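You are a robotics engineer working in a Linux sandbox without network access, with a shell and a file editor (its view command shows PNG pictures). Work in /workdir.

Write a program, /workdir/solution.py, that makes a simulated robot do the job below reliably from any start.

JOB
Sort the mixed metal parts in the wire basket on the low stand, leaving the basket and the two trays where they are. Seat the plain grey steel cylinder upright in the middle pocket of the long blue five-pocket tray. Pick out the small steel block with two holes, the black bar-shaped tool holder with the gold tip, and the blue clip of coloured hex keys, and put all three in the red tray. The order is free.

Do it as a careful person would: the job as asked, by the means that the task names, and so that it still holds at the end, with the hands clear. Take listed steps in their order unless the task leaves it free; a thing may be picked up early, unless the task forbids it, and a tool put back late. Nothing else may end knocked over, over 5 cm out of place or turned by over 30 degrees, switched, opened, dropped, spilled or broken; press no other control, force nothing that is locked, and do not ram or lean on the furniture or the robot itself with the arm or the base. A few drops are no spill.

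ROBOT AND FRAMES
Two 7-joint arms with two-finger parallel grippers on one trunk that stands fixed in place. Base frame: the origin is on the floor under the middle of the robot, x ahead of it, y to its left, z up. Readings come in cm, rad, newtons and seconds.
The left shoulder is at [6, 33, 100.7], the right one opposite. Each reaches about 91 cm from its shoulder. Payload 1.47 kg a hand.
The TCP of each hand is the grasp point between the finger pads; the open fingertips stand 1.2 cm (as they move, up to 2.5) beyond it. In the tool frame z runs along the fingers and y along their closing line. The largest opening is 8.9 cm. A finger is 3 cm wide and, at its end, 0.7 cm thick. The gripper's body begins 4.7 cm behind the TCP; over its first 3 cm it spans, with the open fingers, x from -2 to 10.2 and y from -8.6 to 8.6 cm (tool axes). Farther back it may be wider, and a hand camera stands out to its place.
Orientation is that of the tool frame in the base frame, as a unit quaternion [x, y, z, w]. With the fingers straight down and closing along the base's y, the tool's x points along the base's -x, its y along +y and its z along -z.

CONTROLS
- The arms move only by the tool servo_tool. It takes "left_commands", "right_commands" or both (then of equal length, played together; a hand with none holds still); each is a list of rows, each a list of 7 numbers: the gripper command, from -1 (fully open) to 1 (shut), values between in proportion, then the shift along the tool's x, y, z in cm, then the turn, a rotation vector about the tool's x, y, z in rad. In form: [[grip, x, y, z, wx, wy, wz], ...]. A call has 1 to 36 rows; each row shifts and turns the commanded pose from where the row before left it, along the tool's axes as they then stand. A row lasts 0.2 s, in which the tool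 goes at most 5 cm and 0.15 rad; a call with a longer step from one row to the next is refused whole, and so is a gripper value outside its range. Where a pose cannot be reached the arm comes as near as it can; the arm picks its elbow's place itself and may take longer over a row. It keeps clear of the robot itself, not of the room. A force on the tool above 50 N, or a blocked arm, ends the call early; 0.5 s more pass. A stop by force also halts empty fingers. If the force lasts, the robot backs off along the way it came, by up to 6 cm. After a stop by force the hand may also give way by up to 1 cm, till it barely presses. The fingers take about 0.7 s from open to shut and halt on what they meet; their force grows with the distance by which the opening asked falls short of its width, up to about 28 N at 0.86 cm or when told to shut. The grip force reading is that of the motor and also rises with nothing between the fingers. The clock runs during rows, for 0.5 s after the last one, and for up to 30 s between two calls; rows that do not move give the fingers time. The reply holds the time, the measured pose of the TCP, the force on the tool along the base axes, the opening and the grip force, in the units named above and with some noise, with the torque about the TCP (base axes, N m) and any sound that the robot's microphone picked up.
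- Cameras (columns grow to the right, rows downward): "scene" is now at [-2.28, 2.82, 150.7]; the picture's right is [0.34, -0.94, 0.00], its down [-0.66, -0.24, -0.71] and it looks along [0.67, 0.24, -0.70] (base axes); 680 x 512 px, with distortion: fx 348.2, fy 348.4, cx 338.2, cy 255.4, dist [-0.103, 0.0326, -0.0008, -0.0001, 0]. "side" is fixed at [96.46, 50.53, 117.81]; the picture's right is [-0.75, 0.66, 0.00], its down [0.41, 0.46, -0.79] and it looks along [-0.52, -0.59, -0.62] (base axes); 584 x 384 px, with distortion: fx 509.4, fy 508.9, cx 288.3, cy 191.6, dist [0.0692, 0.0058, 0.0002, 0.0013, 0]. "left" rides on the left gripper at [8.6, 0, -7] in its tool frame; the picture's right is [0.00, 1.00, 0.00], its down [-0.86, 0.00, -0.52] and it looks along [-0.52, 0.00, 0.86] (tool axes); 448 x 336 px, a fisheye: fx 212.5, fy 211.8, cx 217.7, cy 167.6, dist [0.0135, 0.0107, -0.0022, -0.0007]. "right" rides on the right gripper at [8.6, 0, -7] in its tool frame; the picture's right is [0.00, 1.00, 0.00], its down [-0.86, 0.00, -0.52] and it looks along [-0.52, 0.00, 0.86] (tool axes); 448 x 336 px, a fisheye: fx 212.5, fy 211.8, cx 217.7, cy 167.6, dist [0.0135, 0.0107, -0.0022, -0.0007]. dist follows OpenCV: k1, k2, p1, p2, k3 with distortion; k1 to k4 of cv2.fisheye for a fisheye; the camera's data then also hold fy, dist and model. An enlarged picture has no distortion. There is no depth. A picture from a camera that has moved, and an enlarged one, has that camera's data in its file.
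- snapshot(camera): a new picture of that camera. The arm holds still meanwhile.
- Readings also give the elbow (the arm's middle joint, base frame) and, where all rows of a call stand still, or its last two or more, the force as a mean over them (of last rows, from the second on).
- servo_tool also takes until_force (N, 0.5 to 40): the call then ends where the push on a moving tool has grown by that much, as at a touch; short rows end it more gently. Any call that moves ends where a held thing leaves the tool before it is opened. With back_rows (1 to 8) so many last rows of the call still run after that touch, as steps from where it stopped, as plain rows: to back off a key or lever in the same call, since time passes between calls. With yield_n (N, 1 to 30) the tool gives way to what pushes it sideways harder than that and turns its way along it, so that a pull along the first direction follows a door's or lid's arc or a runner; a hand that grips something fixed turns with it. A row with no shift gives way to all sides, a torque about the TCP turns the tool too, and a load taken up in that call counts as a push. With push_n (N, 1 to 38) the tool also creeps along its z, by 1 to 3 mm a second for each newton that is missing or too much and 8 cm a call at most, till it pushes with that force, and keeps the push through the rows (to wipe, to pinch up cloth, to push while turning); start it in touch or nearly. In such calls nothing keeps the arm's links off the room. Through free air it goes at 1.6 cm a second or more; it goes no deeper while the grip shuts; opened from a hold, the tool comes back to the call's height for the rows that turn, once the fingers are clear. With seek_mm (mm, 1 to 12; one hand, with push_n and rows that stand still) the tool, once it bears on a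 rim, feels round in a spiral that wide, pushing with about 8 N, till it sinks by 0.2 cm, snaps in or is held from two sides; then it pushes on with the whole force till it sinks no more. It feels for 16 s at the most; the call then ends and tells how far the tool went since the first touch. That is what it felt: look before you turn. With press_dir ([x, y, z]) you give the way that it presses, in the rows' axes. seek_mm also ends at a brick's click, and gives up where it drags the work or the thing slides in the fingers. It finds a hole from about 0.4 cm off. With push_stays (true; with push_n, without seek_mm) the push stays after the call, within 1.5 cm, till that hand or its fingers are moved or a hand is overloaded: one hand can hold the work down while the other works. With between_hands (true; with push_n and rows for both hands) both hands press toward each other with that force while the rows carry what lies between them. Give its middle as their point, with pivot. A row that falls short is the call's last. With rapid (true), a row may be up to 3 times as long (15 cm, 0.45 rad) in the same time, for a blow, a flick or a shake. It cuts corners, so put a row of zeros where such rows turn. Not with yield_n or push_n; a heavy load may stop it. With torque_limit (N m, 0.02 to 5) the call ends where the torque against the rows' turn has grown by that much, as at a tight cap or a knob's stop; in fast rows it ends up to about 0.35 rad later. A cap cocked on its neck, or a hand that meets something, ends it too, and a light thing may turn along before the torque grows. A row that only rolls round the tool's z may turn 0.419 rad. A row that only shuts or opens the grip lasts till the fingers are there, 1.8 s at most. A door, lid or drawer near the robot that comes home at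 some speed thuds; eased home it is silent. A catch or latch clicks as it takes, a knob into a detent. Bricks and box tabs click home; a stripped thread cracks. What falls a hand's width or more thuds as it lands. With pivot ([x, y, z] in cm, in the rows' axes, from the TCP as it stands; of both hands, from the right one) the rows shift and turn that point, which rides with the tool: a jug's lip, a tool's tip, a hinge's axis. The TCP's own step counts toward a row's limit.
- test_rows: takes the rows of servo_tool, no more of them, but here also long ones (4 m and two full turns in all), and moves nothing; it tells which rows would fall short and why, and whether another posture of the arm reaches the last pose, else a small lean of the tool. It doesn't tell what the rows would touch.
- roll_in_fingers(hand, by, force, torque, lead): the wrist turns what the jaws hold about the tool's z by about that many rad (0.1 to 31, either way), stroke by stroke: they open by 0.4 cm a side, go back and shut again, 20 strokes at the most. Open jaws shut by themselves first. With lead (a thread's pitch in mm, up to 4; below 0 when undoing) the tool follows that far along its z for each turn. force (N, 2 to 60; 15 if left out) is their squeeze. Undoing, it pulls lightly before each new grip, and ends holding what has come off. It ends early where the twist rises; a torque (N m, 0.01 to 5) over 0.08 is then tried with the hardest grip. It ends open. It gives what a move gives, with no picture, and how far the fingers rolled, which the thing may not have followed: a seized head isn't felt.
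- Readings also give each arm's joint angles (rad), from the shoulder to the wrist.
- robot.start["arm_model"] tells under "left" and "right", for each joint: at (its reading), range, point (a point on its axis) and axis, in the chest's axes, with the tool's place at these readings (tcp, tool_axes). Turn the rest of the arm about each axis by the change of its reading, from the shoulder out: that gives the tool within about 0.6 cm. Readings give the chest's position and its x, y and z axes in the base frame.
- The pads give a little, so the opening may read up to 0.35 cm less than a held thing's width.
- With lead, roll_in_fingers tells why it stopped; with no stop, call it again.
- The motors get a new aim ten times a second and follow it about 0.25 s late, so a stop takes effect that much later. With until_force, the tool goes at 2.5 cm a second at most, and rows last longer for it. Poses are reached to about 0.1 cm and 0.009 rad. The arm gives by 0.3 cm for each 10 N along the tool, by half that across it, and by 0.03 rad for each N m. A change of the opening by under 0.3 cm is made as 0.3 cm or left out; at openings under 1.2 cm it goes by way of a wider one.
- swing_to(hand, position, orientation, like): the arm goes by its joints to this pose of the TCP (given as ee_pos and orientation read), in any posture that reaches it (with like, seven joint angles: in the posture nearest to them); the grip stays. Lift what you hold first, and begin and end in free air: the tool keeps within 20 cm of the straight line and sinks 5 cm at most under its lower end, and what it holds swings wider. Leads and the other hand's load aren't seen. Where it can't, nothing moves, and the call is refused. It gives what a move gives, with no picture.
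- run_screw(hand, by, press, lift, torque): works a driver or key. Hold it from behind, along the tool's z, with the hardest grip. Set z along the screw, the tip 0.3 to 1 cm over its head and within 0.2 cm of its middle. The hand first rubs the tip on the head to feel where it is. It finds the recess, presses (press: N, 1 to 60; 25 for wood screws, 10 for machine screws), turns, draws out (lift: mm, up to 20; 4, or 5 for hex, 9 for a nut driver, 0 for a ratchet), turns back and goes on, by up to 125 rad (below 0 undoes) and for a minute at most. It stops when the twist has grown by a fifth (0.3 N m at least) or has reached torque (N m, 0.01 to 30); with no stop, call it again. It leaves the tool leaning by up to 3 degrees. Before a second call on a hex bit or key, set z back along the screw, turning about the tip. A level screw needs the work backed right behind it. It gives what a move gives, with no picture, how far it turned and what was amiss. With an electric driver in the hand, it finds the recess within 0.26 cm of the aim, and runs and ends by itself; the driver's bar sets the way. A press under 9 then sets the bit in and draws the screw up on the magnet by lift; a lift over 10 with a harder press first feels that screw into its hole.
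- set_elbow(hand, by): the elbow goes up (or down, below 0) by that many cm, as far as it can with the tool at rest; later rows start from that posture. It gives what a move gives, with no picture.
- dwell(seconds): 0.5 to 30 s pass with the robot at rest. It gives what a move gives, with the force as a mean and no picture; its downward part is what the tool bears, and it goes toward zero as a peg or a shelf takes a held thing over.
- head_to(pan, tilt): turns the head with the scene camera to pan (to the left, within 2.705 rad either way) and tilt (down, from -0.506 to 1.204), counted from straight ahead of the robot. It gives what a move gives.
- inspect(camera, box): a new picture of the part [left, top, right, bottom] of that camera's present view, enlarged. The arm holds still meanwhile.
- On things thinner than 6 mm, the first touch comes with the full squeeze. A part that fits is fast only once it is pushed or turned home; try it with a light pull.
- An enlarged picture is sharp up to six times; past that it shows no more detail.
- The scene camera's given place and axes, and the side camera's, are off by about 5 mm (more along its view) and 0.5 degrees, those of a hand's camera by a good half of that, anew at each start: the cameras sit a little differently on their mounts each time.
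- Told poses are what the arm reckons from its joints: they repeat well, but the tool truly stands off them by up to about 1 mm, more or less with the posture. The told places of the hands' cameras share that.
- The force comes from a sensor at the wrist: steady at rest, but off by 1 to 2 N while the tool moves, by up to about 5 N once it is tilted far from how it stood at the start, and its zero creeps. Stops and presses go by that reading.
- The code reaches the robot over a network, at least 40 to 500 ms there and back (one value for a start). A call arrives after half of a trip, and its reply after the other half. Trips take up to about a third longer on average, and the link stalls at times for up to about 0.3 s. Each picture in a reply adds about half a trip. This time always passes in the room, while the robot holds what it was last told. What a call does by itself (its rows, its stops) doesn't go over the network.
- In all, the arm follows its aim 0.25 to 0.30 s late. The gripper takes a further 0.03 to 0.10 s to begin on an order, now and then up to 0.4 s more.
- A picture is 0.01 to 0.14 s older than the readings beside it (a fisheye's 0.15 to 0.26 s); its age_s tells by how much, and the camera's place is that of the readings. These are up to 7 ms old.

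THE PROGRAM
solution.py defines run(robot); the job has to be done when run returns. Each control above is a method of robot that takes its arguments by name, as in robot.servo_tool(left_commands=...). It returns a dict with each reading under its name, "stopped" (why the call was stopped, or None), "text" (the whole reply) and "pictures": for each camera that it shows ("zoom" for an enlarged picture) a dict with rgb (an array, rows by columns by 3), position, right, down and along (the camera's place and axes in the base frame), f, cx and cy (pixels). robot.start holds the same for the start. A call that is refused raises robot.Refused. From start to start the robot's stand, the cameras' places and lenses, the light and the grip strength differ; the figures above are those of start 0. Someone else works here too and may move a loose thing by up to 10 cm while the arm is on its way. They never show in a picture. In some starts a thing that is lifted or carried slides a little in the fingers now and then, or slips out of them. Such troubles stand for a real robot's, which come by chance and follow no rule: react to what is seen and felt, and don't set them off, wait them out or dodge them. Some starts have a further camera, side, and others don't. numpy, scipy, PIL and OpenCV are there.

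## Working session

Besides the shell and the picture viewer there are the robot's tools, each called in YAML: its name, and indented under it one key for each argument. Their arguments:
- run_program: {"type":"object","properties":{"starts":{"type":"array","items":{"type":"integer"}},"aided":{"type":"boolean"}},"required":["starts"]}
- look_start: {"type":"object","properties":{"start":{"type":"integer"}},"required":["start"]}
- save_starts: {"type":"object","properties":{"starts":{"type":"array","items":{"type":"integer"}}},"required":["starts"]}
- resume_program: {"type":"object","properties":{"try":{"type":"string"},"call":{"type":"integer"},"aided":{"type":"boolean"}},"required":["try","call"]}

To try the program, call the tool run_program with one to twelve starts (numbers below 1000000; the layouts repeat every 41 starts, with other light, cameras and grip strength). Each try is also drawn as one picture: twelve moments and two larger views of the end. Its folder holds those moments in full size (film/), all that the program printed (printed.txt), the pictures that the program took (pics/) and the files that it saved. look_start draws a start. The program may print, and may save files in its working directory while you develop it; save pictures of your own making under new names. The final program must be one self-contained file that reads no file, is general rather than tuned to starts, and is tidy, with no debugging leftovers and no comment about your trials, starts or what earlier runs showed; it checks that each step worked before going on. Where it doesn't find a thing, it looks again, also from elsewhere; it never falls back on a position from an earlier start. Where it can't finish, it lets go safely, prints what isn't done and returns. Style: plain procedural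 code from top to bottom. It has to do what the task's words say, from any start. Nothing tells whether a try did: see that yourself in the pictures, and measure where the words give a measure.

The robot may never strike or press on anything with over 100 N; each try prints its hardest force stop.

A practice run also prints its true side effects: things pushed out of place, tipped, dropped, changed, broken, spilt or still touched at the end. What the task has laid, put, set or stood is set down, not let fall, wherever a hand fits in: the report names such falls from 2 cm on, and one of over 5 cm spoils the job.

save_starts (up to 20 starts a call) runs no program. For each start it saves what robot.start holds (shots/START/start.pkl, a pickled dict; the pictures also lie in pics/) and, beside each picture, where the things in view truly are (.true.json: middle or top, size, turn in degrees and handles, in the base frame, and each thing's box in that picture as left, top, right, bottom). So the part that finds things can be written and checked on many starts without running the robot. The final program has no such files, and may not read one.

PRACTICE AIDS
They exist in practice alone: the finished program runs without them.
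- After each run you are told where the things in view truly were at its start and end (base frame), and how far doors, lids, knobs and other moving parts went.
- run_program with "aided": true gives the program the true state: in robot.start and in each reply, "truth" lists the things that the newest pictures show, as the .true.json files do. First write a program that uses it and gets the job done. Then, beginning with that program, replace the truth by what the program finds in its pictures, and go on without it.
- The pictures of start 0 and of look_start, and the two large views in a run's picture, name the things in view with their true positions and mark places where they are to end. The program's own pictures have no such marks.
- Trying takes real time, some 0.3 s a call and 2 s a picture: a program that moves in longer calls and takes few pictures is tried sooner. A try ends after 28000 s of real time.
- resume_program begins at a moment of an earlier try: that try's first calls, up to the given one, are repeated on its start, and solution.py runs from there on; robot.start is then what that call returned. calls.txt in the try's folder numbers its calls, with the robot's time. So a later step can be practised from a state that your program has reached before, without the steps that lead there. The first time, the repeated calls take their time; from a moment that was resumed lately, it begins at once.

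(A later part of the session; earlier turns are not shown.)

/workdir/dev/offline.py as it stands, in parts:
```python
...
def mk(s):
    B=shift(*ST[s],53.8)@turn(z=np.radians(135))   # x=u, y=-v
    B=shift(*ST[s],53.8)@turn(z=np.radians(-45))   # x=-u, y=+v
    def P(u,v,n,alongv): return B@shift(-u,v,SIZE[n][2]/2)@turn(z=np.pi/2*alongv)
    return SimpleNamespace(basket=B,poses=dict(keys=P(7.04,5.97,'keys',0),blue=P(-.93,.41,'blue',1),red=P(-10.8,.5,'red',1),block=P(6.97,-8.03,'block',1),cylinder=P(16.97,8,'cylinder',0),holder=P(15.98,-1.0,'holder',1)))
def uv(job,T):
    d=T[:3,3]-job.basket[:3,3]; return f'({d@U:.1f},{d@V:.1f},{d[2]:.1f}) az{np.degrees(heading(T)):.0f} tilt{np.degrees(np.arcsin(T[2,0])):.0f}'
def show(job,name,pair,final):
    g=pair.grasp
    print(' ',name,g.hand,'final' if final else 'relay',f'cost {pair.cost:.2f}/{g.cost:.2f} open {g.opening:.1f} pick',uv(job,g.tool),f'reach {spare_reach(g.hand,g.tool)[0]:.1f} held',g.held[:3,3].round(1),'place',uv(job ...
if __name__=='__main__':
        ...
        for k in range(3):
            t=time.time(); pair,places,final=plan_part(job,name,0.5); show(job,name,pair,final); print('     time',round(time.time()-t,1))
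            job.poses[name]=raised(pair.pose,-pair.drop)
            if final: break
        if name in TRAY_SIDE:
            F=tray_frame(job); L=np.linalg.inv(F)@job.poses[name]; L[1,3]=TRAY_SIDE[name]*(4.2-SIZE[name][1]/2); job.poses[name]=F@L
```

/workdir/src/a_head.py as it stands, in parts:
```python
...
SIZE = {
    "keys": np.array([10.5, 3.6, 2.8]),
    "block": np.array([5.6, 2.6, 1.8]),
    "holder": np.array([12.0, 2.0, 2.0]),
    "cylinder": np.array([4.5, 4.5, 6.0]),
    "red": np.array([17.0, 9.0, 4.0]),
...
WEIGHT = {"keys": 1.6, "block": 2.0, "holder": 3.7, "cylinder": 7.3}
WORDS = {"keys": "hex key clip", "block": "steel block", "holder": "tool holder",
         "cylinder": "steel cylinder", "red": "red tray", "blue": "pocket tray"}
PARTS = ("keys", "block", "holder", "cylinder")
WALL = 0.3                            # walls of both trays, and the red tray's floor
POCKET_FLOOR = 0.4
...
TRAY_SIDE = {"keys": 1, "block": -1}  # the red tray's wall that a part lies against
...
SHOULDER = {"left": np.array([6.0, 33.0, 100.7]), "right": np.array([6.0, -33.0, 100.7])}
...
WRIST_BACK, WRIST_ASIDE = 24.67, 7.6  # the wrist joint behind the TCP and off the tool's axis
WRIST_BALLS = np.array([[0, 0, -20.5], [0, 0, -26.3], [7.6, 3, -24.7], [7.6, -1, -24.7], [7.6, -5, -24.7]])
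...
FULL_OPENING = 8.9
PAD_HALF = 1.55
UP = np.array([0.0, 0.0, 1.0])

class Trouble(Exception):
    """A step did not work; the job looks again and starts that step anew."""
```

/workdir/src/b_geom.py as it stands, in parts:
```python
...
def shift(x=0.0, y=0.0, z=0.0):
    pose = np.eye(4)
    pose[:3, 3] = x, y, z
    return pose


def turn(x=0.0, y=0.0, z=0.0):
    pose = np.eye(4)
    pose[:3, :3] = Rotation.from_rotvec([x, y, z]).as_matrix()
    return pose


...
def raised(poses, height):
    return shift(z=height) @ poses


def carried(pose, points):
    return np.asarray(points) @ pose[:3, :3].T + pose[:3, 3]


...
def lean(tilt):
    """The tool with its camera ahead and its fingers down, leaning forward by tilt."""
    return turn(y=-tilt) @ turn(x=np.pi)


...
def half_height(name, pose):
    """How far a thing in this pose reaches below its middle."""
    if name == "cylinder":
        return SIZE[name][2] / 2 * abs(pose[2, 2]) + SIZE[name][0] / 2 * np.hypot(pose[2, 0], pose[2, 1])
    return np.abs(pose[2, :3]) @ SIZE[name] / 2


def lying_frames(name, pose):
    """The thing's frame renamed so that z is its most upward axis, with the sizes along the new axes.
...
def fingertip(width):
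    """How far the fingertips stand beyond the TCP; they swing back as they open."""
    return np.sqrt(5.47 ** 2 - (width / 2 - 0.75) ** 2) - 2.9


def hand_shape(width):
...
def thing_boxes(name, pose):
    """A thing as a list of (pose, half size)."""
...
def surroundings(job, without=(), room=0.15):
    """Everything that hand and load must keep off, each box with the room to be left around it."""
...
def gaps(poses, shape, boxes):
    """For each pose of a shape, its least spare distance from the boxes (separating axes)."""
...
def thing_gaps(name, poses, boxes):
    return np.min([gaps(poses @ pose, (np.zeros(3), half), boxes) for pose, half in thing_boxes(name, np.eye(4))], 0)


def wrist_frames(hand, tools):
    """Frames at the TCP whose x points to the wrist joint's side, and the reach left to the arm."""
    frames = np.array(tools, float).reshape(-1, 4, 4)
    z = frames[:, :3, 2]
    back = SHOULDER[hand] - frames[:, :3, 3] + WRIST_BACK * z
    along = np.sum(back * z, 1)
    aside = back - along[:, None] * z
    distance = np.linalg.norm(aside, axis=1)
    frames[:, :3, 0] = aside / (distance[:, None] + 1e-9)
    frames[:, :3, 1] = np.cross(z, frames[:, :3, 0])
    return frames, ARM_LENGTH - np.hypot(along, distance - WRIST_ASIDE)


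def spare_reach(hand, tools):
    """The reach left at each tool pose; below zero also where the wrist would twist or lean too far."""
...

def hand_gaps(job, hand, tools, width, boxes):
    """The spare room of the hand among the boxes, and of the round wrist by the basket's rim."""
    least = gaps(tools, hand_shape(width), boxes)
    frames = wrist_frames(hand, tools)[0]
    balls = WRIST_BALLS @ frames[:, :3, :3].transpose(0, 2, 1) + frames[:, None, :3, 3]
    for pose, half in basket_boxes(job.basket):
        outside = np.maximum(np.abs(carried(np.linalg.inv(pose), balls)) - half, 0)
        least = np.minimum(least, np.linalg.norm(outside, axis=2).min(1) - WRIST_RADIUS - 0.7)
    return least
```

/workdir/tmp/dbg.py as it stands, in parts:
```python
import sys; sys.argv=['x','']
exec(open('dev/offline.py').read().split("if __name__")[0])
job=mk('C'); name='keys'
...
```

```bash
cd /workdir; cat > src/d_plan.py <<'E'

# ---------------------------------------------------------------- choosing grasps and places


def tightness(spare, enough):
    """A cost that grows from 0 to 1 as the spare room shrinks from enough to nothing."""
    return np.clip(1 - spare / enough, 0, 1) ** 2


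def pad_depth(width, tilt):
    """How far the pads' lowest corner is below the TCP."""
    return fingertip(width) * np.cos(tilt) + PAD_HALF * abs(np.sin(tilt))


def hold_cost(name, size, tool):
    """How poorly the pads hold a thing, given the tool's pose in one of the thing's lying frames."""
    across, along = np.meshgrid(np.linspace(-1.45, 1.45, 15), fingertip(size[1]) - np.linspace(0.1, 4.0, 20))
    pad = carried(tool, np.column_stack([across.ravel(), 0 * across.ravel(), along.ravel()]))[:, [0, 2]]
    face, least = size[[0, 2]] / 2, 2.0
    if name == "cylinder":
        face, least = np.where(face > 2.5, face, 0.3), 1.3
    patch = pad[np.all(np.abs(pad) <= face, axis=1)]
    area = len(patch) * 0.0425
    if area < least:
        return np.inf
    middle = patch.mean(0)
    twist = WEIGHT[name] * abs(middle[0]) / np.linalg.norm(patch - middle, axis=1).mean()
    return np.inf if twist > 18 else twist / 18 + (least / area) ** 2


def holds(name, pose, roll=0.0):
    """The ways in which the pads could take a thing in this pose, with the hand leaning sideways by roll.

    Each has its cost, the tool's pose, the width between the pads, and the thing's pose in the tool's frame.
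    """
    found = []
    for frame, size in lying_frames(name, pose):
        if size[1] > 6:
            continue
        standing = size[2] > 5
        offsets = (-1.2, -0.6, 0.0) if name == "cylinder" and standing else np.arange(-size[0] / 2 - 0.6, 3, 0.4)
        lifts = (2.4, 3.0) if standing else (0.3, 0.8, 1.3)
        for tilt, offset, lift in product(TILTS, offsets, lifts):
            local = shift(offset, 0, lift + pad_depth(size[1], tilt) - size[2] / 2) @ lean(tilt)
            cost = hold_cost(name, size, local) + 0.3 * abs(tilt) + 4 * abs(roll) + (size[1] > size[0] + 0.1)
            if np.isfinite(cost):
                tool = frame @ raised(turn(x=roll), abs(np.sin(roll)) * (size[1] / 2 + 1.2)) @ local
                found.append(SimpleNamespace(cost=cost, tool=tool, width=size[1],
                                             opening=size[1] + size[2] * abs(np.sin(roll)) * (name != "cylinder"),
                                             held=np.linalg.inv(frame @ local) @ pose))
    return found


def grasps(job, name, hand):
    """Those holds that this hand reaches and has room for, cheapest first, each with the opening to come with."""
    pose = job.poses[name]
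    boxes = surroundings(job, without=[name]) + [(*box, -0.1) for box in thing_boxes(name, pose)]
    found = []
    for roll in (0.0, 0.2, -0.2, 0.4, -0.4):
        options = holds(name, pose, roll)
        tools = np.array([option.tool for option in options])
        reach = spare_reach(hand, tools)
        for play, opening in product((1.6, 0.7), {option.opening for option in options}):
            todo = np.flatnonzero((reach > 0) & [option.opening == opening for option in options])
            room = np.min([hand_gaps(job, hand, raised(tools[todo], rise), opening + spare, boxes)
                           for rise, spare in ((0, 0.3), (0, play), (HOVER / 2, play), (HOVER, play))], 0)
            for i, spare in zip(todo[room > 0], room[room > 0]):
                options[i].cost += tightness(reach[i], 1.5) + 0.5 * tightness(spare, 0.3) + 0.5 * (play < 1)
                options[i].play = play
                found.append(options[i])
                reach[i] = -1
        if len(found) > 10:
            break
    return sorted(found, key=lambda grasp: grasp.cost)


def tray_frame(job):
    """A frame on the red tray's floor, with x along the tray and away from the right shoulder."""
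    frame = job.poses["red"] @ shift(z=WALL - SIZE["red"][2] / 2)
    if frame[:3, 0] @ (frame[:3, 3] - SHOULDER["right"]) < 0:
        frame = frame @ turn(z=np.pi)
    return frame


def resting_ways(name, pose):
    """Turns of a thing's own frame that lay it lengthwise along x, the same side up as now if it lies."""
    frames = [(frame, size) for frame, size in lying_frames(name, pose) if size[0] == SIZE[name].max()]
    if frames:
        return [(np.linalg.inv(frame) @ pose, size) for frame, size in frames]
    return [(turn(x=x) @ turn(z=z), SIZE[name]) for x, z in product((0, np.pi), repeat=2)]


def tray_places(job, name):
    """Poses for a part in the red tray, with their costs and the height each is let go above its rest.

    The three parts only just fit side by side: the clip goes forward by one wall, the block back by the
    other, and the holder, nose first, between them. Lower places are always preferred.
    """
    frame, inside = tray_frame(job), SIZE["red"][:2] / 2 - WALL
    others = [(*box, 0.0) for other in PARTS if other != name for box in thing_boxes(other, job.poses[other])]
    side = TRAY_SIDE.get(name, 0)
    poses, costs, drops = [], [], []
    for way, size in resting_ways(name, job.poses[name]):
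        length, across = inside[0] - size[0] / 2 - 0.4, inside[1] - size[1] / 2 - 1.9
        for pitch in np.radians([0] if side else [0, 4, 7, 10]):
            grid = np.array(list(product(np.linspace(-length, length, 26 if side else 12),
                                         np.linspace(-across, across, 5 if side else 37))))
            low = size[0] / 2 * np.sin(pitch) + size[2] / 2 * np.cos(pitch)
            level = np.array([frame @ shift(x, y, low) @ turn(y=pitch) @ way for x, y in grid])
            rest, spare = np.full(len(grid), 9.0), np.zeros(len(grid))
            for height in np.arange(4.0, -0.01, -0.2):
                room = thing_gaps(name, raised(level, height), others)
                free = (room > -0.08) & ((rest <= height + 0.21) | (height > 3.99))
                rest[free], spare[free] = height, room[free]
            cost = 3 * rest + 6 * pitch - 3 * np.minimum(spare, 0.4)
            if side:
                cost += (2.0 if side > 0 else 0.4) * (length - side * grid[:, 0]) + 0.5 * (across - side * grid[:, 1])
            for drop in (0.0, 0.6, 1.2):
                poses += [raised(pose, height + drop) for pose, height in zip(level[rest < 5], rest[rest < 5])]
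                costs += list(cost[rest < 5] + 2 * drop)
                drops += [drop] * np.sum(rest < 5)
    return np.array(poses), np.array(costs), np.array(drops)


def pocket_pose(job):
    """The cylinder's pose when it is seated in the middle pocket."""
    return job.poses["blue"] @ shift(z=POCKET_FLOOR + (SIZE["cylinder"][2] - SIZE["blue"][2]) / 2)


def final_places(job, name):
    if name != "cylinder":
        return tray_places(job, name)
    seat = shift(*pocket_pose(job)[:3, 3])
    poses = np.array([seat @ turn(z=z) @ turn(x=x) for z in np.radians(range(0, 360, 5)) for x in (0, np.pi)])
    return poses, np.zeros(len(poses)), np.zeros(len(poses))


def floor_places(job, name):
    """Free places on the basket's floor for a part, the same side up as now."""
    ways = [turn(), turn(x=np.pi)] if name == "cylinder" else [resting_ways(name, job.poses[name])[0][0]]
    poses = []
    for way, z in product(ways, np.radians(range(0, 360, 30))):
        turned = shift(z=half_height(name, way)) @ turn(z=z) @ way
        poses += [job.basket @ shift(x, y) @ turned for x in np.arange(-22, 23, 1.5) for y in np.arange(-10.5, 11, 1.5)]
    poses = np.array(poses)
    room = thing_gaps(name, poses, surroundings(job, without=[name], room=0.8)[1:])
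    inside_tray = np.all(np.abs((np.linalg.inv(job.poses["red"]) @ poses)[:, :2, 3]) < SIZE["red"][:2] / 2, axis=1)
    keep = (room > 0) & ~inside_tray
    away = np.linalg.norm(poses[keep, :2, 3] - job.poses[name][:2, 3], axis=1)
    return poses[keep], 0.03 * away + tightness(room[keep], 1.5), np.zeros(keep.sum())


def best_pairs(job, name, hand, options, places, count=1):
    """The cheapest pairs of a hold and a place at which the hand also reaches, fits and can open."""
    poses, place_costs, drops = places
    if not options or not len(poses):
        return []
    boxes = surroundings(job, without=[name], room=0.1)
    pairs = []
    for g, grasp in enumerate(options):
        tools = poses @ np.linalg.inv(grasp.held)
        reach = spare_reach(hand, tools)
        swing = np.arccos(np.clip(tools[:, :3, 1] @ grasp.tool[:3, 1], -1, 1))
        cost = grasp.cost + place_costs + 0.7 * tightness(reach, 1.0) + 0.1 * swing
        pairs += [np.column_stack([cost, 0 * cost + g, np.arange(len(poses))])[reach > 0]]
    pairs = np.concatenate(pairs)
    pairs = pairs[np.argsort(pairs[:, 0])][:150000]
    to_tool = np.linalg.inv([option.held for option in options])
    found = []
    for start in range(0, len(pairs), 1500):
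        if len(found) >= count and found[count - 1].cost < pairs[start, 0] + 0.2:
            break
        costs, g, p = pairs[start:start + 1500].T
        g, p = g.astype(int), p.astype(int)
        tools, widths = poses[p] @ to_tool[g], np.array([options[k].width for k in g])
        room = np.full(len(g), 9.0)
        for width, rise in product(set(widths), (0, HOVER / 2, HOVER)):
            todo = (widths == width) & (room > 0)
            room[todo] = np.minimum(room[todo], hand_gaps(job, hand, raised(tools[todo], rise), width + RELEASE, boxes))
        found += [SimpleNamespace(cost=costs[i] + tightness(room[i], 0.3), hand=hand, grasp=options[g[i]],
                                  tool=tools[i], pose=poses[p[i]], drop=drops[p[i]]) for i in np.flatnonzero(room > 0)]
        found.sort(key=lambda pair: pair.cost)
    return found[:count]


def relay_places(job, name, ideal):
    """Places on the basket's floor from which a part can be taken with one of the ideal holds."""
    poses, costs, drops = floor_places(job, name)
    onward = np.full(len(poses), np.inf)
    boxes = surroundings(job, without=[name])
    for pair in ideal[:3]:
        for flip in (turn(), turn(z=np.pi), turn(x=np.pi), turn(y=np.pi)):
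            tools = poses @ flip @ np.linalg.inv(pair.grasp.held)
            reach = spare_reach(pair.hand, tools)
            todo = np.flatnonzero(reach > 0.5)
            room = np.min([hand_gaps(job, pair.hand, raised(tools[todo], rise), pair.grasp.width + 2.6, boxes)
                           for rise in (0.6, HOVER)], 0)
            cost = pair.cost - ideal[0].cost + tightness(reach[todo], 2.5) + tightness(room, 0.8)
            onward[todo] = np.minimum(onward[todo], np.where(room > 0, cost, np.inf))
    keep = np.isfinite(onward)
    return poses[keep], (costs + onward)[keep], drops[keep]


def plan_part(job, name, tolerance):
    """The next move for a part: to its final place, or to a stop from which that can be done much better."""
    def cheapest(options, places, count=1):
        pairs = [pair for hand in SHOULDER for pair in best_pairs(job, name, hand, options[hand], places, count)]
        return sorted(pairs, key=lambda pair: pair.cost)

    options = {hand: grasps(job, name, hand) for hand in SHOULDER}
    places = final_places(job, name)
    direct = cheapest(options, places)
    ideal = cheapest(dict.fromkeys(SHOULDER, holds(name, job.poses[name])), places, 10)
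    if direct and (not ideal or direct[0].cost < ideal[0].cost + tolerance):
        return direct[0], None
    stops = relay_places(job, name, ideal)
    relay = cheapest({hand: options[hand][:150] for hand in SHOULDER}, stops)
    if relay:
        return relay[0], stops
    if direct:
        return direct[0], None
    raise Trouble(f"there is no way to move the {WORDS[name]}")


def plan_squeeze(job, name):
    """The hand, tool poses and openings that draw a part to its wall of the red tray, one finger outside.

    Closing on wall and part together leaves the light tray where it is.
    """
    side, frame = TRAY_SIDE[name], tray_frame(job)
    corners = carried(np.linalg.inv(frame) @ job.poses[name], CORNERS * SIZE[name] / 2)
    outside, far = SIZE["red"][1] / 2, (side * corners[:, 1]).min()
    width = np.abs(np.linalg.solve(job.poses[name], frame)[:3, 1]).argmax()
    width = SIZE[name][width] + WALL
    opening = min(outside - far + 0.8, FULL_OPENING)
    boxes = surroundings(job, room=0.1)
    beside = surroundings(job, without=["red", name], room=0.1)
    best = None
    for hand, tilt, x, lift in product(SHOULDER, TILTS, np.arange(-7, 7, 0.3), (0.4, 0.9, 1.4)):
        tip = x + fingertip(width) * np.sin(tilt) + PAD_HALF * np.cos(tilt) * np.array([-1, 1])
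        overlap = min(tip[1], corners[:, 0].max()) - max(tip[0], corners[:, 0].min())
        cost = 0.15 * abs(tip.mean() - corners[:, 0].mean()) + 0.3 * abs(tilt) + 0.3 * lift - 0.5 * overlap
        if overlap < 1.0 or lift > corners[:, 2].max() - 0.8 or (best and cost > best.cost):
            continue
        height = lift + pad_depth(width, tilt)
        start = frame @ shift(x, side * (outside + 0.4 - opening / 2), height) @ lean(tilt)
        end = frame @ shift(x, side * (outside - width / 2), height) @ lean(tilt)
        reach = spare_reach(hand, [start, end]).min()
        if reach > 0:
            room = min(hand_gaps(job, hand, [raised(start, rise) for rise in (0, HOVER / 2, HOVER)], opening, boxes).min(),
                       hand_gaps(job, hand, [end], width + 0.8, beside)[0])
            cost += tightness(reach, 0.5) + tightness(room, 0.3)
            if room > 0 and (not best or cost < best.cost):
                best = SimpleNamespace(cost=cost, hand=hand, start=start, end=end, opening=opening, width=width)
    return best
E
python3 - <<'E'
s=open('src/a_head.py').read()
s=s.replace("UP = np.array","""TILTS = np.radians([-20, -10, 0, 8, 15, 19, 23, 27, 31])
HOVER = 4.0                           # the height over a grasp from which the hand takes a last look
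RELEASE = 0.5                         # how much the fingers open to let go
CORNERS = np.array(list(product((-1.0, 1.0), repeat=3)))
UP = np.array""")
open('src/a_head.py','w').write(s)
s=open('dev/offline.py').read()
s=s.replace("g.hand","pair.hand").replace("{g.opening:.1f}","{g.opening+getattr(g,'play',0):.1f}")
s=s.replace("pair,places,final=plan_part(job,name,0.5)","pair,stops=plan_part(job,name,0.7); final=stops is None")
s=s.replace("""            F=tray_frame(job); L=""","""            t=time.time(); q=plan_squeeze(job,name); print('   squeeze',q and (q.hand,round(q.cost,2),uv(job,q.start),round(q.opening,1),uv(job,q.end)),round(time.time()-t,1))
            F=tray_frame(job); L=""")
s=s.replace("job.poses[name]=raised(pair.pose,-pair.drop)","job.poses[name]=raised(pair.pose,-pair.drop); print('      room',hand_gaps(job,pair.hand,[pair.tool],pair.grasp.width+.5,surroundings(job,without=[name],room=0)[1:]))")
open('dev/offline.py','w').write(s)
E
python3 dev/offline.py CBDA
```

```text
C
  keys left relay cost 0.39/0.19 open 5.2 pick (7.3,6.0,3.5) az-45 tilt8 reach 1.8 held [-0.   0.   2.1] place (8.5,5.7,3.5) az45 tilt8 reach 1.7 tray [ 5.5 19.3  1.1] 0.0
     time 2.5
      room [0.87142038]
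  keys right final cost 3.10/1.48 open 5.2 pick (8.5,0.1,3.2) az45 tilt31 reach 2.7 held [4.1 0.  4.6] place (-10.3,-3.6,3.5) az45 tilt31 reach 0.1 tray [1.73 0.5  1.4 ] 0.0
     time 1.7
      room [0.15307283]
   squeeze ('right', np.float64(-0.15), '(-9.2,-2.9,4.6) az45 tilt31', np.float64(6.6), '(-8.3,-2.9,4.6) az45 tilt31') 0.3
  block left relay cost 0.58/0.43 open 4.2 pick (7.0,-7.8,3.3) az45 tilt0 reach 4.0 held [-0.2  0.   2.4] place (7.0,-2.8,3.3) az45 tilt-0 reach 2.5 tray [-3.5 17.8  0.6] 0.0
     time 1.9
      room [2.2799983]
  block right final cost 10.38/0.98 open 4.2 pick (7.0,-3.6,3.3) az45 tilt31 reach 5.7 held [-0.7  0.   2.3] place (-9.8,-5.1,6.4) az45 tilt31 reach 2.7 tray [-5.   1.   3.7] 0.0
     time 1.0
      room [0.38368934]
   squeeze None 0.2
  holder right final cost 9.63/0.95 open 3.6 pick (16.0,-2.4,3.3) az45 tilt31 reach 6.0 held [0.  0.  2.7] place (-9.5,-2.7,6.4) az45 tilt31 reach 0.8 tray [-1.8  1.3  3.8] 0.0
     time 4.9
      room [0.25000238]
  cylinder left final cost 0.55/0.50 open 6.1 pick (17.0,8.0,5.2) az45 tilt27 reach 10.5 held [-1. -0.  2.] place (-0.9,0.4,5.6) az15 tilt27 reach 1.1 tray [-0.09  9.87  3.1 ] 0.0
     time 2.5
      room [1.26932395]
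B
  keys left relay cost 0.55/0.25 open 5.2 pick (7.3,6.0,3.6) az-45 tilt15 reach 1.6 held [-0.3 -0.   2.2] place (8.5,2.7,3.6) az45 tilt15 reach 0.7 tray [ 2.5 19.3  1.1] 0.0
     time 3.2
      room [2.65180779]
  keys right final cost 0.05/0.98 open 5.2 pick (8.5,-2.0,3.7) az45 tilt31 reach 8.0 held [3.1 0.  4.6] place (-10.5,-2.0,4.0) az45 tilt31 reach 0.6 tray [2.55 0.25 1.4 ] 0.0
     time 2.0
      room [0.50000048]
   squeeze ('right', np.float64(-0.57), '(-9.3,-1.4,3.6) az45 tilt31', np.float64(6.8), '(-8.2,-1.4,3.6) az45 tilt31') 0.3
  block right relay cost 0.54/0.43 open 4.2 pick (7.0,-7.8,3.3) az45 tilt0 reach 5.0 held [-0.2  0.   2.4] place (7.0,-4.3,3.3) az45 tilt-0 reach 1.8 tray [-5.  17.8  0.6] 0.0
     time 2.2
      room [2.27999878]
  block right final cost 9.73/1.08 open 4.2 pick (7.0,-4.3,3.3) az45 tilt31 reach 9.3 held [-1.4  0.   1.9] place (-11.3,-4.3,6.4) az45 tilt31 reach 2.8 tray [-5.  -0.5  3.7] 0.0
     time 1.3
      room [0.32311263]
   squeeze None 0.4
  holder right final cost 9.23/0.75 open 3.6 pick (16.0,-1.6,3.3) az45 tilt31 reach 9.1 held [-0.7  0.   2.3] place (-9.6,-0.9,6.4) az45 tilt31 reach 1.1 tray [-0.82  1.23  3.8 ] 0.0
     time 5.7
      room [0.3147316]
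  cylinder right final cost 0.57/0.57 open 6.1 pick (17.0,8.0,5.2) az45 tilt31 reach 1.5 held [-1.1  0.   1.9] place (-0.9,0.4,5.6) az45 tilt31 reach 3.6 tray [-0.09  9.87  3.1 ] 0.0
     time 1.7
      room [1.26669359]
D
  keys left relay cost 0.31/0.15 open 5.2 pick (7.3,6.0,3.3) az-45 tilt0 reach 1.3 held [ 0.2 -0.   1.9] place (7.0,6.2,3.3) az-135 tilt-0 reach 1.0 tray [ 5.5 17.8  1.1] 0.0
     time 3.0
      room [0.67217231]
  keys right final cost -0.37/0.56 open 5.2 pick (7.0,3.7,3.7) az45 tilt31 reach 3.8 held [0.7 0.  3.1] place (-10.3,0.8,4.0) az45 tilt31 reach 0.8 tray [2.55 0.5  1.4 ] 0.0
     time 1.8
      room [0.25000024]
   squeeze ('right', np.float64(-1.01), '(-9.2,1.6,3.6) az45 tilt31', np.float64(6.6), '(-8.3,1.6,3.6) az45 tilt31') 0.3
  block right final cost 9.21/0.53 open 4.2 pick (7.0,-8.6,3.0) az45 tilt8 reach 9.5 held [0.3 0.  2.2] place (-11.3,-5.1,6.1) az45 tilt8 reach 0.8 tray [-5.  -0.5  3.7] 0.0
     time 1.4
      room [0.54162796]
   squeeze None 0.7
  holder right final cost 5.72/1.16 open 3.6 pick (16.0,-3.2,3.3) az45 tilt31 reach 11.1 held [0.7 0.  3.1] place (-11.3,-0.1,6.2) az45 tilt21 reach 0.1 tray [ 1.15 -0.51  3.23] 1.2
     time 8.8
      room [0.03581669]
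  cylinder left final cost 0.50/0.50 open 6.1 pick (17.0,8.0,5.1) az-45 tilt15 reach 13.3 held [-0.5  0.   2. ] place (-0.9,0.4,5.5) az-45 tilt15 reach 1.3 tray [-0.09  9.87  3.1 ] 0.0
     time 1.9
      room [1.27515697]
A
  keys left relay cost 0.28/0.13 open 5.2 pick (6.9,6.0,3.3) az-45 tilt0 reach 5.3 held [-0.1  0.   1.9] place (7.0,5.8,3.3) az-135 tilt-0 reach 5.4 tray [ 5.5 17.8  1.1] 0.0
     time 3.1
      room [0.6721735]
  keys right final cost -0.69/0.35 open 5.2 pick (7.0,5.3,3.7) az45 tilt27 reach 2.7 held [-0.5  0.   2.3] place (-10.5,2.4,4.0) az45 tilt27 reach 0.8 tray [2.55 0.25 1.4 ] 0.0
     time 1.9
      room [0.50000334]
   squeeze ('right', np.float64(-1.17), '(-9.3,2.2,3.5) az45 tilt23', np.float64(6.8), '(-8.2,2.2,3.5) az45 tilt23') 0.3
  block right final cost 0.42/0.65 open 4.2 pick (7.0,-9.4,3.3) az45 tilt0 reach 8.8 held [1.4 0.  2.4] place (-11.8,-5.9,3.6) az45 tilt-0 reach 0.2 tray [-5.  -1.   0.9] 0.0
     time 1.4
      room [0.24999641]
   squeeze None 0.6
  holder right final cost 2.12/1.22 open 3.6 pick (16.0,-4.4,3.2) az45 tilt15 reach 9.6 held [2.7 0.  3. ] place (-11.3,-4.3,5.1) az45 tilt5 reach 1.1 tray [-1.8  -0.51  2.03] 0.0
     time 7.3
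      room [0.28958857]
  cylinder left final cost 0.34/0.33 open 6.1 pick (17.0,8.0,4.8) az-45 tilt0 reach 13.2 held [0.  0.  1.8] place (-0.9,0.4,5.2) az-45 tilt-0 reach 1.0 tray [-0.09  9.87  3.1 ] 0.0
     time 1.9
      room [1.27780437]
```

```bash
cd /workdir; python3 - <<'E'
s=open('src/b_geom.py').read()
old=s[s.index("def wrist_frames"):s.index("def hand_gaps")]
new='''def unit(vectors):
    return vectors / (np.linalg.norm(vectors, axis=-1, keepdims=True) + 1e-9)


def spare_reach(hand, tools):
    """The reach left at each tool pose; below zero also where the wrist would twist or lean too far."""
    tools = np.reshape(tools, (-1, 4, 4))
    back = SHOULDER[hand] - tools[:, :3, 3] + WRIST_BACK * tools[:, :3, 2]
    along = np.sum(back * tools[:, :3, 2], 1)
    aside = np.linalg.norm(back - along[:, None] * tools[:, :3, 2], axis=1)
    spare = UPPER_ARM + FOREARM - 0.25 - np.hypot(along, aside - WRIST_ASIDE)
    facing = np.sum(unit(tools[:, :2, 3] - SHOULDER[hand][:2]) * tools[:, :2, 0], 1)
    return np.where((facing > -0.55) & (tools[:, 2, 2] < -0.7), spare, -9.0)


def wrist_balls(hand, tools):
    """The middles of balls that fill the wrist at each tool pose, with the elbow up."""
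    z = tools[:, :3, 2]
    joint = behind = tools[:, :3, 3] - WRIST_BACK * z
    for _ in range(3):
        back = SHOULDER[hand] - joint
        length = np.linalg.norm(back, axis=1, keepdims=True)
        bend = np.arccos(np.minimum((FOREARM ** 2 + length ** 2 - UPPER_ARM ** 2) / (2 * FOREARM * length), 1))
        slope = np.arcsin(back[:, 2:] / length) + bend + FOREARM_KINK
        forearm = unit(back * [1, 1, 0]) * np.cos(slope) + UP * np.sin(slope)
        hinge = unit(np.cross(z, forearm))
        joint = behind + WRIST_ASIDE * np.cross(hinge, z)
    return np.stack([behind + 4.2 * z, behind - 1.6 * z, joint + 3 * hinge, joint - hinge, joint - 5 * hinge,
                     joint - 4 * hinge + 6 * forearm, joint + 12 * forearm], 1)


'''
s=s.replace(old,new)
s=s.replace('''    frames = wrist_frames(hand, tools)[0]
    balls = WRIST_BALLS @ frames[:, :3, :3].transpose(0, 2, 1) + frames[:, None, :3, 3]
''','''    balls = wrist_balls(hand, np.reshape(tools, (-1, 4, 4)))
''')
open('src/b_geom.py','w').write(s)
s=open('src/a_head.py').read()
import re
s=re.sub(r"WRIST_BALLS = .*\n","",s)
s=re.sub(r"ARM_LENGTH = .*\n","UPPER_ARM, FOREARM = 29.76, 35.11     # shoulder to elbow, and elbow to wrist joint\nFOREARM_KINK = 0.223                  # between the latter line and the forearm's axis\n",s)
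s=s.replace("23, 27, 31]","23, 27, 31, 35]")
open('src/a_head.py','w').write(s)
s=open('src/d_plan.py').read()
s=s.replace("np.arange(-size[0] / 2 - 0.6, 3, 0.4)","np.arange(-size[0] / 2 - 1, 3, 0.4)")
open('src/d_plan.py','w').write(s)
E
cat > tmp/dbg.py <<'E'
import sys; sys.argv=['x','']
exec(open('dev/offline.py').read().split("if __name__")[0])
job=mk('C')
for a,t,v in((45,30,-3.3),(35,30,-3.3),(45,30,-6)):
    T=job.basket@shift(10.2,v,3.7); T=shift(*T[:3,3])@turn(z=np.radians(a))@lean(np.radians(t))
    b=wrist_balls('right',T[None])[0]; print(carried(np.linalg.inv(job.basket),b[2:5]).round(1), spare_reach('right',T))
E
python3 tmp/dbg.py; python3 dev/offline.py CBDA | grep -v "time\|cylinder"
```

```text
[[  2.5 -18.1  23.6]
 [  5.2 -20.7  22.2]
 [  7.9 -23.3  20.7]] [-0.13681599]
[[  0.7 -18.2  22.8]
 [  3.6 -20.7  21.6]
 [  6.6 -23.2  20.5]] [0.34159987]
[[  2.1 -19.5  24.4]
 [  4.2 -22.4  22.7]
 [  6.2 -25.4  21. ]] [2.05315566]
C
  keys left relay cost 0.39/0.19 open 5.2 pick (7.3,6.0,3.5) az-45 tilt8 reach 1.8 held [-0.   0.   2.1] place (8.5,5.7,3.5) az45 tilt8 reach 1.7 tray [ 5.5 19.3  1.1] 0.0
      room [0.87142038]
  keys right final cost 1.34/1.82 open 5.2 pick (8.5,0.1,3.7) az45 tilt35 reach 3.3 held [3.5 0.  5.2] place (-10.3,-2.8,4.0) az45 tilt35 reach 0.2 tray [2.55 0.5  1.4 ] 0.0
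      room [0.25]
   squeeze ('right', np.float64(-0.07), '(-9.2,-2.3,4.6) az45 tilt35', np.float64(6.6), '(-8.2,-2.3,4.6) az45 tilt35') 0.2
  block left relay cost 0.54/0.43 open 4.2 pick (7.0,-7.8,3.3) az45 tilt0 reach 4.0 held [-0.2  0.   2.4] place (7.0,-4.3,3.3) az45 tilt-0 reach 3.0 tray [-5.  17.8  0.6] 0.0
      room [2.27999926]
  block right final cost 1.96/0.89 open 4.2 pick (7.0,-5.1,3.3) az45 tilt27 reach 6.4 held [-0.5  0.   2.4] place (-11.8,-5.1,4.2) az45 tilt27 reach 0.3 tray [-5.  -1.   1.5] 0.6
      room [0.10043142]
   squeeze None 0.1
  holder left relay cost 0.49/0.33 open 3.6 pick (16.0,-0.8,3.4) az-135 tilt0 reach 9.5 held [0.2 0.  2.4] place (11.5,1.7,3.4) az-135 tilt-0 reach 4.7 tray [ 1.  22.3  0.7] 0.0
      room [2.06428432]
  holder right final cost 3.04/1.76 open 3.6 pick (11.5,-2.7,3.3) az45 tilt35 reach 6.1 held [2.1 0.  4.3] place (-11.3,-5.0,5.3) az45 tilt25 reach 0.5 tray [-1.8  -0.51  2.03] 0.0
      room [0.12066109]
      room [1.26932395]
B
  keys left relay cost 0.50/0.25 open 5.2 pick (7.3,6.0,3.6) az-45 tilt15 reach 1.6 held [-0.3 -0.   2.2] place (8.6,5.8,3.6) az15 tilt15 reach 2.2 tray [ 5.5 19.3  1.1] 0.0
      room [0.67068624]
  keys right final cost -0.04/0.93 open 5.2 pick (10.8,2.0,3.7) az15 tilt35 reach 5.5 held [ 2.5 -0.   4.6] place (-10.5,-1.6,4.0) az45 tilt35 reach 0.7 tray [2.55 0.25 1.4 ] 0.0
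      room [0.50000143]
   squeeze ('right', np.float64(-0.6), '(-9.3,-0.8,3.6) az45 tilt35', np.float64(6.8), '(-8.3,-0.8,3.6) az45 tilt35') 0.2
  block right relay cost 0.54/0.43 open 4.2 pick (7.0,-7.8,3.3) az45 tilt0 reach 5.0 held [-0.2  0.   2.4] place (7.0,-4.3,3.3) az45 tilt-0 reach 1.8 tray [-5.  17.8  0.6] 0.0
      room [2.27999878]
  block right final cost 0.14/0.77 open 4.2 pick (7.0,-5.1,3.2) az45 tilt23 reach 8.8 held [-0.4 -0.   2.4] place (-11.8,-5.1,3.5) az45 tilt23 reach 0.8 tray [-5.  -1.   0.9] 0.0
      room [0.25000024]
   squeeze None 0.2
  holder right final cost 2.72/1.57 open 3.6 pick (16.0,-4.8,3.3) az45 tilt31 reach 11.8 held [2.1 0.  3.9] place (-11.3,-4.6,5.2) az45 tilt21 reach 0.9 tray [-1.8  -0.51  2.03] 0.0
      room [0.21461117]
      room [1.26669359]
D
  keys left relay cost 0.31/0.15 open 5.2 pick (7.3,6.0,3.3) az-45 tilt0 reach 1.3 held [ 0.2 -0.   1.9] place (8.6,4.3,3.3) az15 tilt-0 reach 3.2 tray [ 4.  19.3  1.1] 0.0
      room [0.65500069]
  keys right final cost -0.47/0.54 open 5.2 pick (9.4,2.9,3.7) az15 tilt35 reach 5.2 held [ 0.2 -0.   3. ] place (-10.5,1.2,4.0) az45 tilt35 reach 0.9 tray [2.55 0.25 1.4 ] 0.0
      room [0.49999949]
   squeeze ('right', np.float64(-0.99), '(-9.3,1.6,3.6) az45 tilt31', np.float64(6.8), '(-8.3,1.6,3.6) az45 tilt31') 0.2
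  block left relay cost 0.54/0.43 open 4.2 pick (7.0,-7.8,3.3) az45 tilt0 reach 5.3 held [-0.2  0.   2.4] place (7.0,-4.3,3.3) az45 tilt-0 reach 4.5 tray [-5.  17.8  0.6] 0.0
      room [2.27999926]
  block right final cost 0.12/0.77 open 4.2 pick (7.0,-5.1,3.2) az45 tilt23 reach 10.1 held [-0.4  0.   2.4] place (-11.8,-5.1,3.5) az45 tilt23 reach 3.4 tray [-5.  -1.   0.9] 0.0
      room [0.25000024]
   squeeze None 0.5
  holder right final cost 2.47/1.36 open 3.6 pick (16.0,-4.8,3.2) az45 tilt19 reach 10.6 held [2.9 0.  3.3] place (-11.3,-4.7,5.2) az45 tilt9 reach 0.5 tray [-1.8  -0.51  2.03] 0.0
      room [0.18463464]
      room [1.27515697]
A
  keys left relay cost 0.28/0.13 open 5.2 pick (6.9,6.0,3.3) az-45 tilt0 reach 5.3 held [-0.1  0.   1.9] place (7.0,5.8,3.3) az-135 tilt-0 reach 5.4 tray [ 5.5 17.8  1.1] 0.0
      room [0.6721735]
  keys right final cost -0.69/0.35 open 5.2 pick (7.0,5.3,3.7) az45 tilt27 reach 2.7 held [-0.5  0.   2.3] place (-10.5,2.4,4.0) az45 tilt27 reach 0.8 tray [2.55 0.25 1.4 ] 0.0
      room [0.50000334]
   squeeze ('right', np.float64(-1.17), '(-9.3,2.2,3.5) az45 tilt23', np.float64(6.8), '(-8.2,2.2,3.5) az45 tilt23') 0.2
  block right final cost 0.36/0.53 open 4.2 pick (7.0,-7.8,3.0) az45 tilt8 reach 9.9 held [-0.5  0.   2.1] place (-11.8,-4.3,3.3) az45 tilt8 reach 1.3 tray [-5.  -1.   0.9] 0.0
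      room [0.04356095]
   squeeze None 0.6
  holder right final cost 2.12/1.22 open 3.6 pick (16.0,-4.4,3.2) az45 tilt15 reach 9.6 held [2.7 0.  3. ] place (-11.3,-4.3,5.1) az45 tilt5 reach 1.1 tray [-1.8  -0.51  2.03] 0.0
      room [0.28958857]
      room [1.27780437]
```

```bash
cd /workdir; cat > tmp/dbg.py <<'E'
import sys; sys.argv=['x','']
exec(open('dev/offline.py').read().split("if __name__")[0])
for st in 'ABCD':
    job=mk(st); F=tray_frame(job)
    job.poses['keys']=F@shift(2.55,2.4,1.4); job.poses['block']=F@shift(-5,-1,.9)
    print(st)
    for yaw in (0,-10):
      for t in (0,8,15,23,27,31,35):
        out=[]
        for x in (-6.4,-5.8,-5.2):
          for lift in (.4,):
            tl=np.radians(t); h=lift+pad_depth(2.9,tl)
            s=F@shift(x,-2.1,h)@turn(z=np.radians(yaw))@lean(tl); e=F@shift(x,-3.05,h)@turn(z=np.radians(yaw))@lean(tl)
            w=hand_gaps(job,'right',[s,e,raised(s,2),raised(s,4)],5.6,[]).min()
            g=gaps([s,raised(s,2),raised(s,4)],hand_shape(5.6),surroundings(job,room=.1)).min()
            out.append(f'x{x} reach {spare_reach("right",[s,e]).min():4.1f} wrist {w:4.1f} hand {g:4.1f}')
        print(yaw,t,' | '.join(out))
E
python3 tmp/dbg.py
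```

```text
A
0 0 x-6.4 reach -0.8 wrist  0.8 hand  0.1 | x-5.8 reach -1.3 wrist  1.0 hand  0.3 | x-5.2 reach -1.8 wrist  1.3 hand  0.3
0 8 x-6.4 reach  1.8 wrist -1.8 hand  0.1 | x-5.8 reach  1.3 wrist -1.2 hand  0.3 | x-5.2 reach  0.8 wrist -0.6 hand  0.3
0 15 x-6.4 reach  3.7 wrist -3.3 hand -0.0 | x-5.8 reach  3.2 wrist -3.3 hand  0.3 | x-5.2 reach  2.7 wrist -3.0 hand  0.3
0 23 x-6.4 reach  5.4 wrist -0.8 hand -0.1 | x-5.8 reach  5.0 wrist -1.0 hand  0.3 | x-5.2 reach  4.5 wrist -1.2 hand  0.1
0 27 x-6.4 reach  6.1 wrist -1.3 hand -0.2 | x-5.8 reach  5.6 wrist -0.7 hand  0.3 | x-5.2 reach  5.2 wrist -0.2 hand  0.0
0 31 x-6.4 reach  6.7 wrist -2.9 hand -0.4 | x-5.8 reach  6.2 wrist -2.3 hand  0.1 | x-5.2 reach  5.7 wrist -1.7 hand -0.0
0 35 x-6.4 reach  7.1 wrist -4.4 hand -1.4 | x-5.8 reach  6.6 wrist -3.9 hand -1.0 | x-5.2 reach  6.2 wrist -3.3 hand -0.5
-10 0 x-6.4 reach -0.8 wrist  0.8 hand -0.0 | x-5.8 reach -1.3 wrist  1.0 hand -0.0 | x-5.2 reach -1.8 wrist  1.3 hand -0.0
-10 8 x-6.4 reach  2.0 wrist -1.8 hand -0.1 | x-5.8 reach  1.5 wrist -1.2 hand -0.1 | x-5.2 reach  1.0 wrist -0.6 hand -0.1
-10 15 x-6.4 reach  4.0 wrist -2.9 hand -0.1 | x-5.8 reach  3.5 wrist -2.9 hand -0.1 | x-5.2 reach  3.0 wrist -2.6 hand -0.2
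-10 23 x-6.4 reach  5.9 wrist -0.3 hand -0.1 | x-5.8 reach  5.4 wrist -0.5 hand -0.1 | x-5.2 reach  4.9 wrist -0.7 hand -0.4
-10 27 x-6.4 reach  6.6 wrist -0.4 hand -0.1 | x-5.8 reach  6.1 wrist -0.1 hand -0.1 | x-5.2 reach  5.6 wrist -0.0 hand -0.5
-10 31 x-6.4 reach  7.2 wrist -1.5 hand -1.1 | x-5.8 reach  6.7 wrist -1.1 hand -0.5 | x-5.2 reach  6.2 wrist -0.6 hand -0.5
-10 35 x-6.4 reach  7.6 wrist -1.8 hand -2.1 | x-5.8 reach  7.1 wrist -1.7 hand -1.5 | x-5.2 reach  6.6 wrist -1.4 hand -0.9
B
0 0 x-6.4 reach -5.6 wrist  1.7 hand  0.1 | x-5.8 reach -6.1 wrist  1.9 hand  0.3 | x-5.2 reach -6.5 wrist  2.1 hand  0.3
0 8 x-6.4 reach -3.2 wrist -1.7 hand  0.1 | x-5.8 reach -3.6 wrist -1.1 hand  0.3 | x-5.2 reach -4.1 wrist -0.5 hand  0.3
0 15 x-6.4 reach -1.3 wrist -3.0 hand -0.0 | x-5.8 reach -1.8 wrist -2.9 hand  0.3 | x-5.2 reach -2.3 wrist -2.6 hand  0.3
0 23 x-6.4 reach  0.3 wrist -1.2 hand -0.1 | x-5.8 reach -0.1 wrist -1.6 hand  0.3 | x-5.2 reach -0.6 wrist -1.9 hand  0.1
0 27 x-6.4 reach  1.0 wrist -1.3 hand -0.2 | x-5.8 reach  0.6 wrist -0.7 hand  0.3 | x-5.2 reach  0.1 wrist -0.7 hand  0.0
0 31 x-6.4 reach  1.6 wrist -2.9 hand -0.4 | x-5.8 reach  1.1 wrist -2.3 hand  0.1 | x-5.2 reach  0.7 wrist -1.7 hand -0.0
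0 35 x-6.4 reach  2.0 wrist -4.4 hand -1.4 | x-5.8 reach  1.6 wrist -3.9 hand -1.0 | x-5.2 reach  1.2 wrist -3.3 hand -0.5
-10 0 x-6.4 reach -5.6 wrist  1.7 hand -0.0 | x-5.8 reach -6.1 wrist  1.9 hand -0.0 | x-5.2 reach -6.5 wrist  2.1 hand -0.0
-10 8 x-6.4 reach -2.9 wrist -1.5 hand -0.1 | x-5.8 reach -3.4 wrist -1.0 hand -0.1 | x-5.2 reach -3.9 wrist -0.4 hand -0.1
-10 15 x-6.4 reach -0.9 wrist -2.3 hand -0.1 | x-5.8 reach -1.4 wrist -2.2 hand -0.1 | x-5.2 reach -1.8 wrist -2.0 hand -0.2
-10 23 x-6.4 reach  1.0 wrist -0.1 hand -0.1 | x-5.8 reach  0.5 wrist -0.3 hand -0.1 | x-5.2 reach  0.0 wrist -0.6 hand -0.4
-10 27 x-6.4 reach  1.7 wrist -0.4 hand -0.1 | x-5.8 reach  1.2 wrist  0.1 hand -0.1 | x-5.2 reach  0.8 wrist  0.6 hand -0.5
-10 31 x-6.4 reach  2.3 wrist -1.5 hand -1.1 | x-5.8 reach  1.9 wrist -1.1 hand -0.5 | x-5.2 reach  1.4 wrist -0.6 hand -0.5
-10 35 x-6.4 reach  2.8 wrist -1.8 hand -2.1 | x-5.8 reach  2.3 wrist -1.7 hand -1.5 | x-5.2 reach  1.9 wrist -1.4 hand -0.9
C
0 0 x-6.4 reach -7.2 wrist  0.9 hand  0.1 | x-5.8 reach -7.7 wrist  1.1 hand  0.3 | x-5.2 reach -8.3 wrist  1.3 hand  0.3
0 8 x-6.4 reach -4.7 wrist -1.8 hand  0.1 | x-5.8 reach -5.2 wrist -1.2 hand  0.3 | x-5.2 reach -5.7 wrist -0.6 hand  0.3
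0 15 x-6.4 reach -2.7 wrist -4.0 hand -0.0 | x-5.8 reach -3.2 wrist -3.7 hand  0.3 | x-5.2 reach -3.7 wrist -3.3 hand  0.3
0 23 x-6.4 reach -0.9 wrist -2.9 hand -0.1 | x-5.8 reach -1.4 wrist -2.9 hand  0.3 | x-5.2 reach -1.9 wrist -3.0 hand  0.1
0 27 x-6.4 reach -0.2 wrist -2.1 hand -0.2 | x-5.8 reach -0.7 wrist -2.2 hand  0.3 | x-5.2 reach -1.2 wrist -2.3 hand  0.0
0 31 x-6.4 reach  0.4 wrist -2.9 hand -0.4 | x-5.8 reach -0.1 wrist -2.3 hand  0.1 | x-5.2 reach -0.5 wrist -1.7 hand -0.0
0 35 x-6.4 reach  0.9 wrist -4.4 hand -1.4 | x-5.8 reach  0.4 wrist -3.9 hand -1.0 | x-5.2 reach -0.0 wrist -3.3 hand -0.5
-10 0 x-6.4 reach -7.2 wrist  0.9 hand -0.0 | x-5.8 reach -7.7 wrist  1.1 hand -0.0 | x-5.2 reach -8.3 wrist  1.3 hand -0.0
-10 8 x-6.4 reach -4.5 wrist -1.8 hand -0.1 | x-5.8 reach -5.0 wrist -1.2 hand -0.1 | x-5.2 reach -5.5 wrist -0.6 hand -0.1
-10 15 x-6.4 reach -2.4 wrist -3.3 hand -0.1 | x-5.8 reach -2.9 wrist -3.2 hand -0.1 | x-5.2 reach -3.4 wrist -2.8 hand -0.2
-10 23 x-6.4 reach -0.4 wrist -2.0 hand -0.1 | x-5.8 reach -0.9 wrist -2.1 hand -0.1 | x-5.2 reach -1.4 wrist -2.1 hand -0.4
-10 27 x-6.4 reach  0.3 wrist -0.6 hand -0.1 | x-5.8 reach -0.1 wrist -1.1 hand -0.1 | x-5.2 reach -0.6 wrist -1.3 hand -0.5
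-10 31 x-6.4 reach  1.0 wrist -1.5 hand -1.1 | x-5.8 reach  0.5 wrist -1.1 hand -0.5 | x-5.2 reach  0.0 wrist -0.6 hand -0.5
-10 35 x-6.4 reach  1.5 wrist -1.8 hand -2.1 | x-5.8 reach  1.0 wrist -1.7 hand -1.5 | x-5.2 reach  0.5 wrist -1.4 hand -0.9
D
0 0 x-6.4 reach -3.0 wrist  1.2 hand  0.2 | x-5.8 reach -3.5 wrist  1.4 hand  0.3 | x-5.2 reach -4.0 wrist  1.7 hand  0.3
0 8 x-6.4 reach -0.5 wrist -1.8 hand  0.1 | x-5.8 reach -1.0 wrist -1.2 hand  0.3 | x-5.2 reach -1.5 wrist -0.6 hand  0.3
0 15 x-6.4 reach  1.3 wrist -3.0 hand -0.0 | x-5.8 reach  0.8 wrist -3.0 hand  0.3 | x-5.2 reach  0.4 wrist -2.8 hand  0.3
0 23 x-6.4 reach  3.0 wrist -0.8 hand -0.1 | x-5.8 reach  2.6 wrist -1.0 hand  0.3 | x-5.2 reach  2.1 wrist -1.3 hand  0.1
0 27 x-6.4 reach  3.7 wrist -1.3 hand -0.2 | x-5.8 reach  3.2 wrist -0.7 hand  0.3 | x-5.2 reach  2.8 wrist -0.1 hand  0.0
0 31 x-6.4 reach  4.3 wrist -2.9 hand -0.4 | x-5.8 reach  3.8 wrist -2.3 hand  0.1 | x-5.2 reach  3.4 wrist -1.7 hand -0.0
0 35 x-6.4 reach  4.7 wrist -4.4 hand -1.4 | x-5.8 reach  4.3 wrist -3.9 hand -1.0 | x-5.2 reach  3.8 wrist -3.3 hand -0.5
-10 0 x-6.4 reach -3.0 wrist  1.2 hand -0.0 | x-5.8 reach -3.5 wrist  1.4 hand -0.0 | x-5.2 reach -4.0 wrist  1.7 hand -0.0
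-10 8 x-6.4 reach -0.3 wrist -1.7 hand -0.1 | x-5.8 reach -0.8 wrist -1.1 hand -0.1 | x-5.2 reach -1.3 wrist -0.5 hand -0.1
-10 15 x-6.4 reach  1.7 wrist -2.5 hand -0.1 | x-5.8 reach  1.2 wrist -2.5 hand -0.1 | x-5.2 reach  0.7 wrist -2.3 hand -0.2
-10 23 x-6.4 reach  3.6 wrist  0.0 hand -0.1 | x-5.8 reach  3.1 wrist -0.2 hand -0.1 | x-5.2 reach  2.6 wrist -0.4 hand -0.4
-10 27 x-6.4 reach  4.3 wrist -0.4 hand -0.1 | x-5.8 reach  3.8 wrist  0.1 hand -0.1 | x-5.2 reach  3.3 wrist  0.6 hand -0.5
-10 31 x-6.4 reach  4.9 wrist -1.5 hand -1.1 | x-5.8 reach  4.4 wrist -1.1 hand -0.5 | x-5.2 reach  3.9 wrist -0.6 hand -0.5
-10 35 x-6.4 reach  5.3 wrist -1.8 hand -2.1 | x-5.8 reach  4.9 wrist -1.7 hand -1.5 | x-5.2 reach  4.4 wrist -1.4 hand -0.9
```

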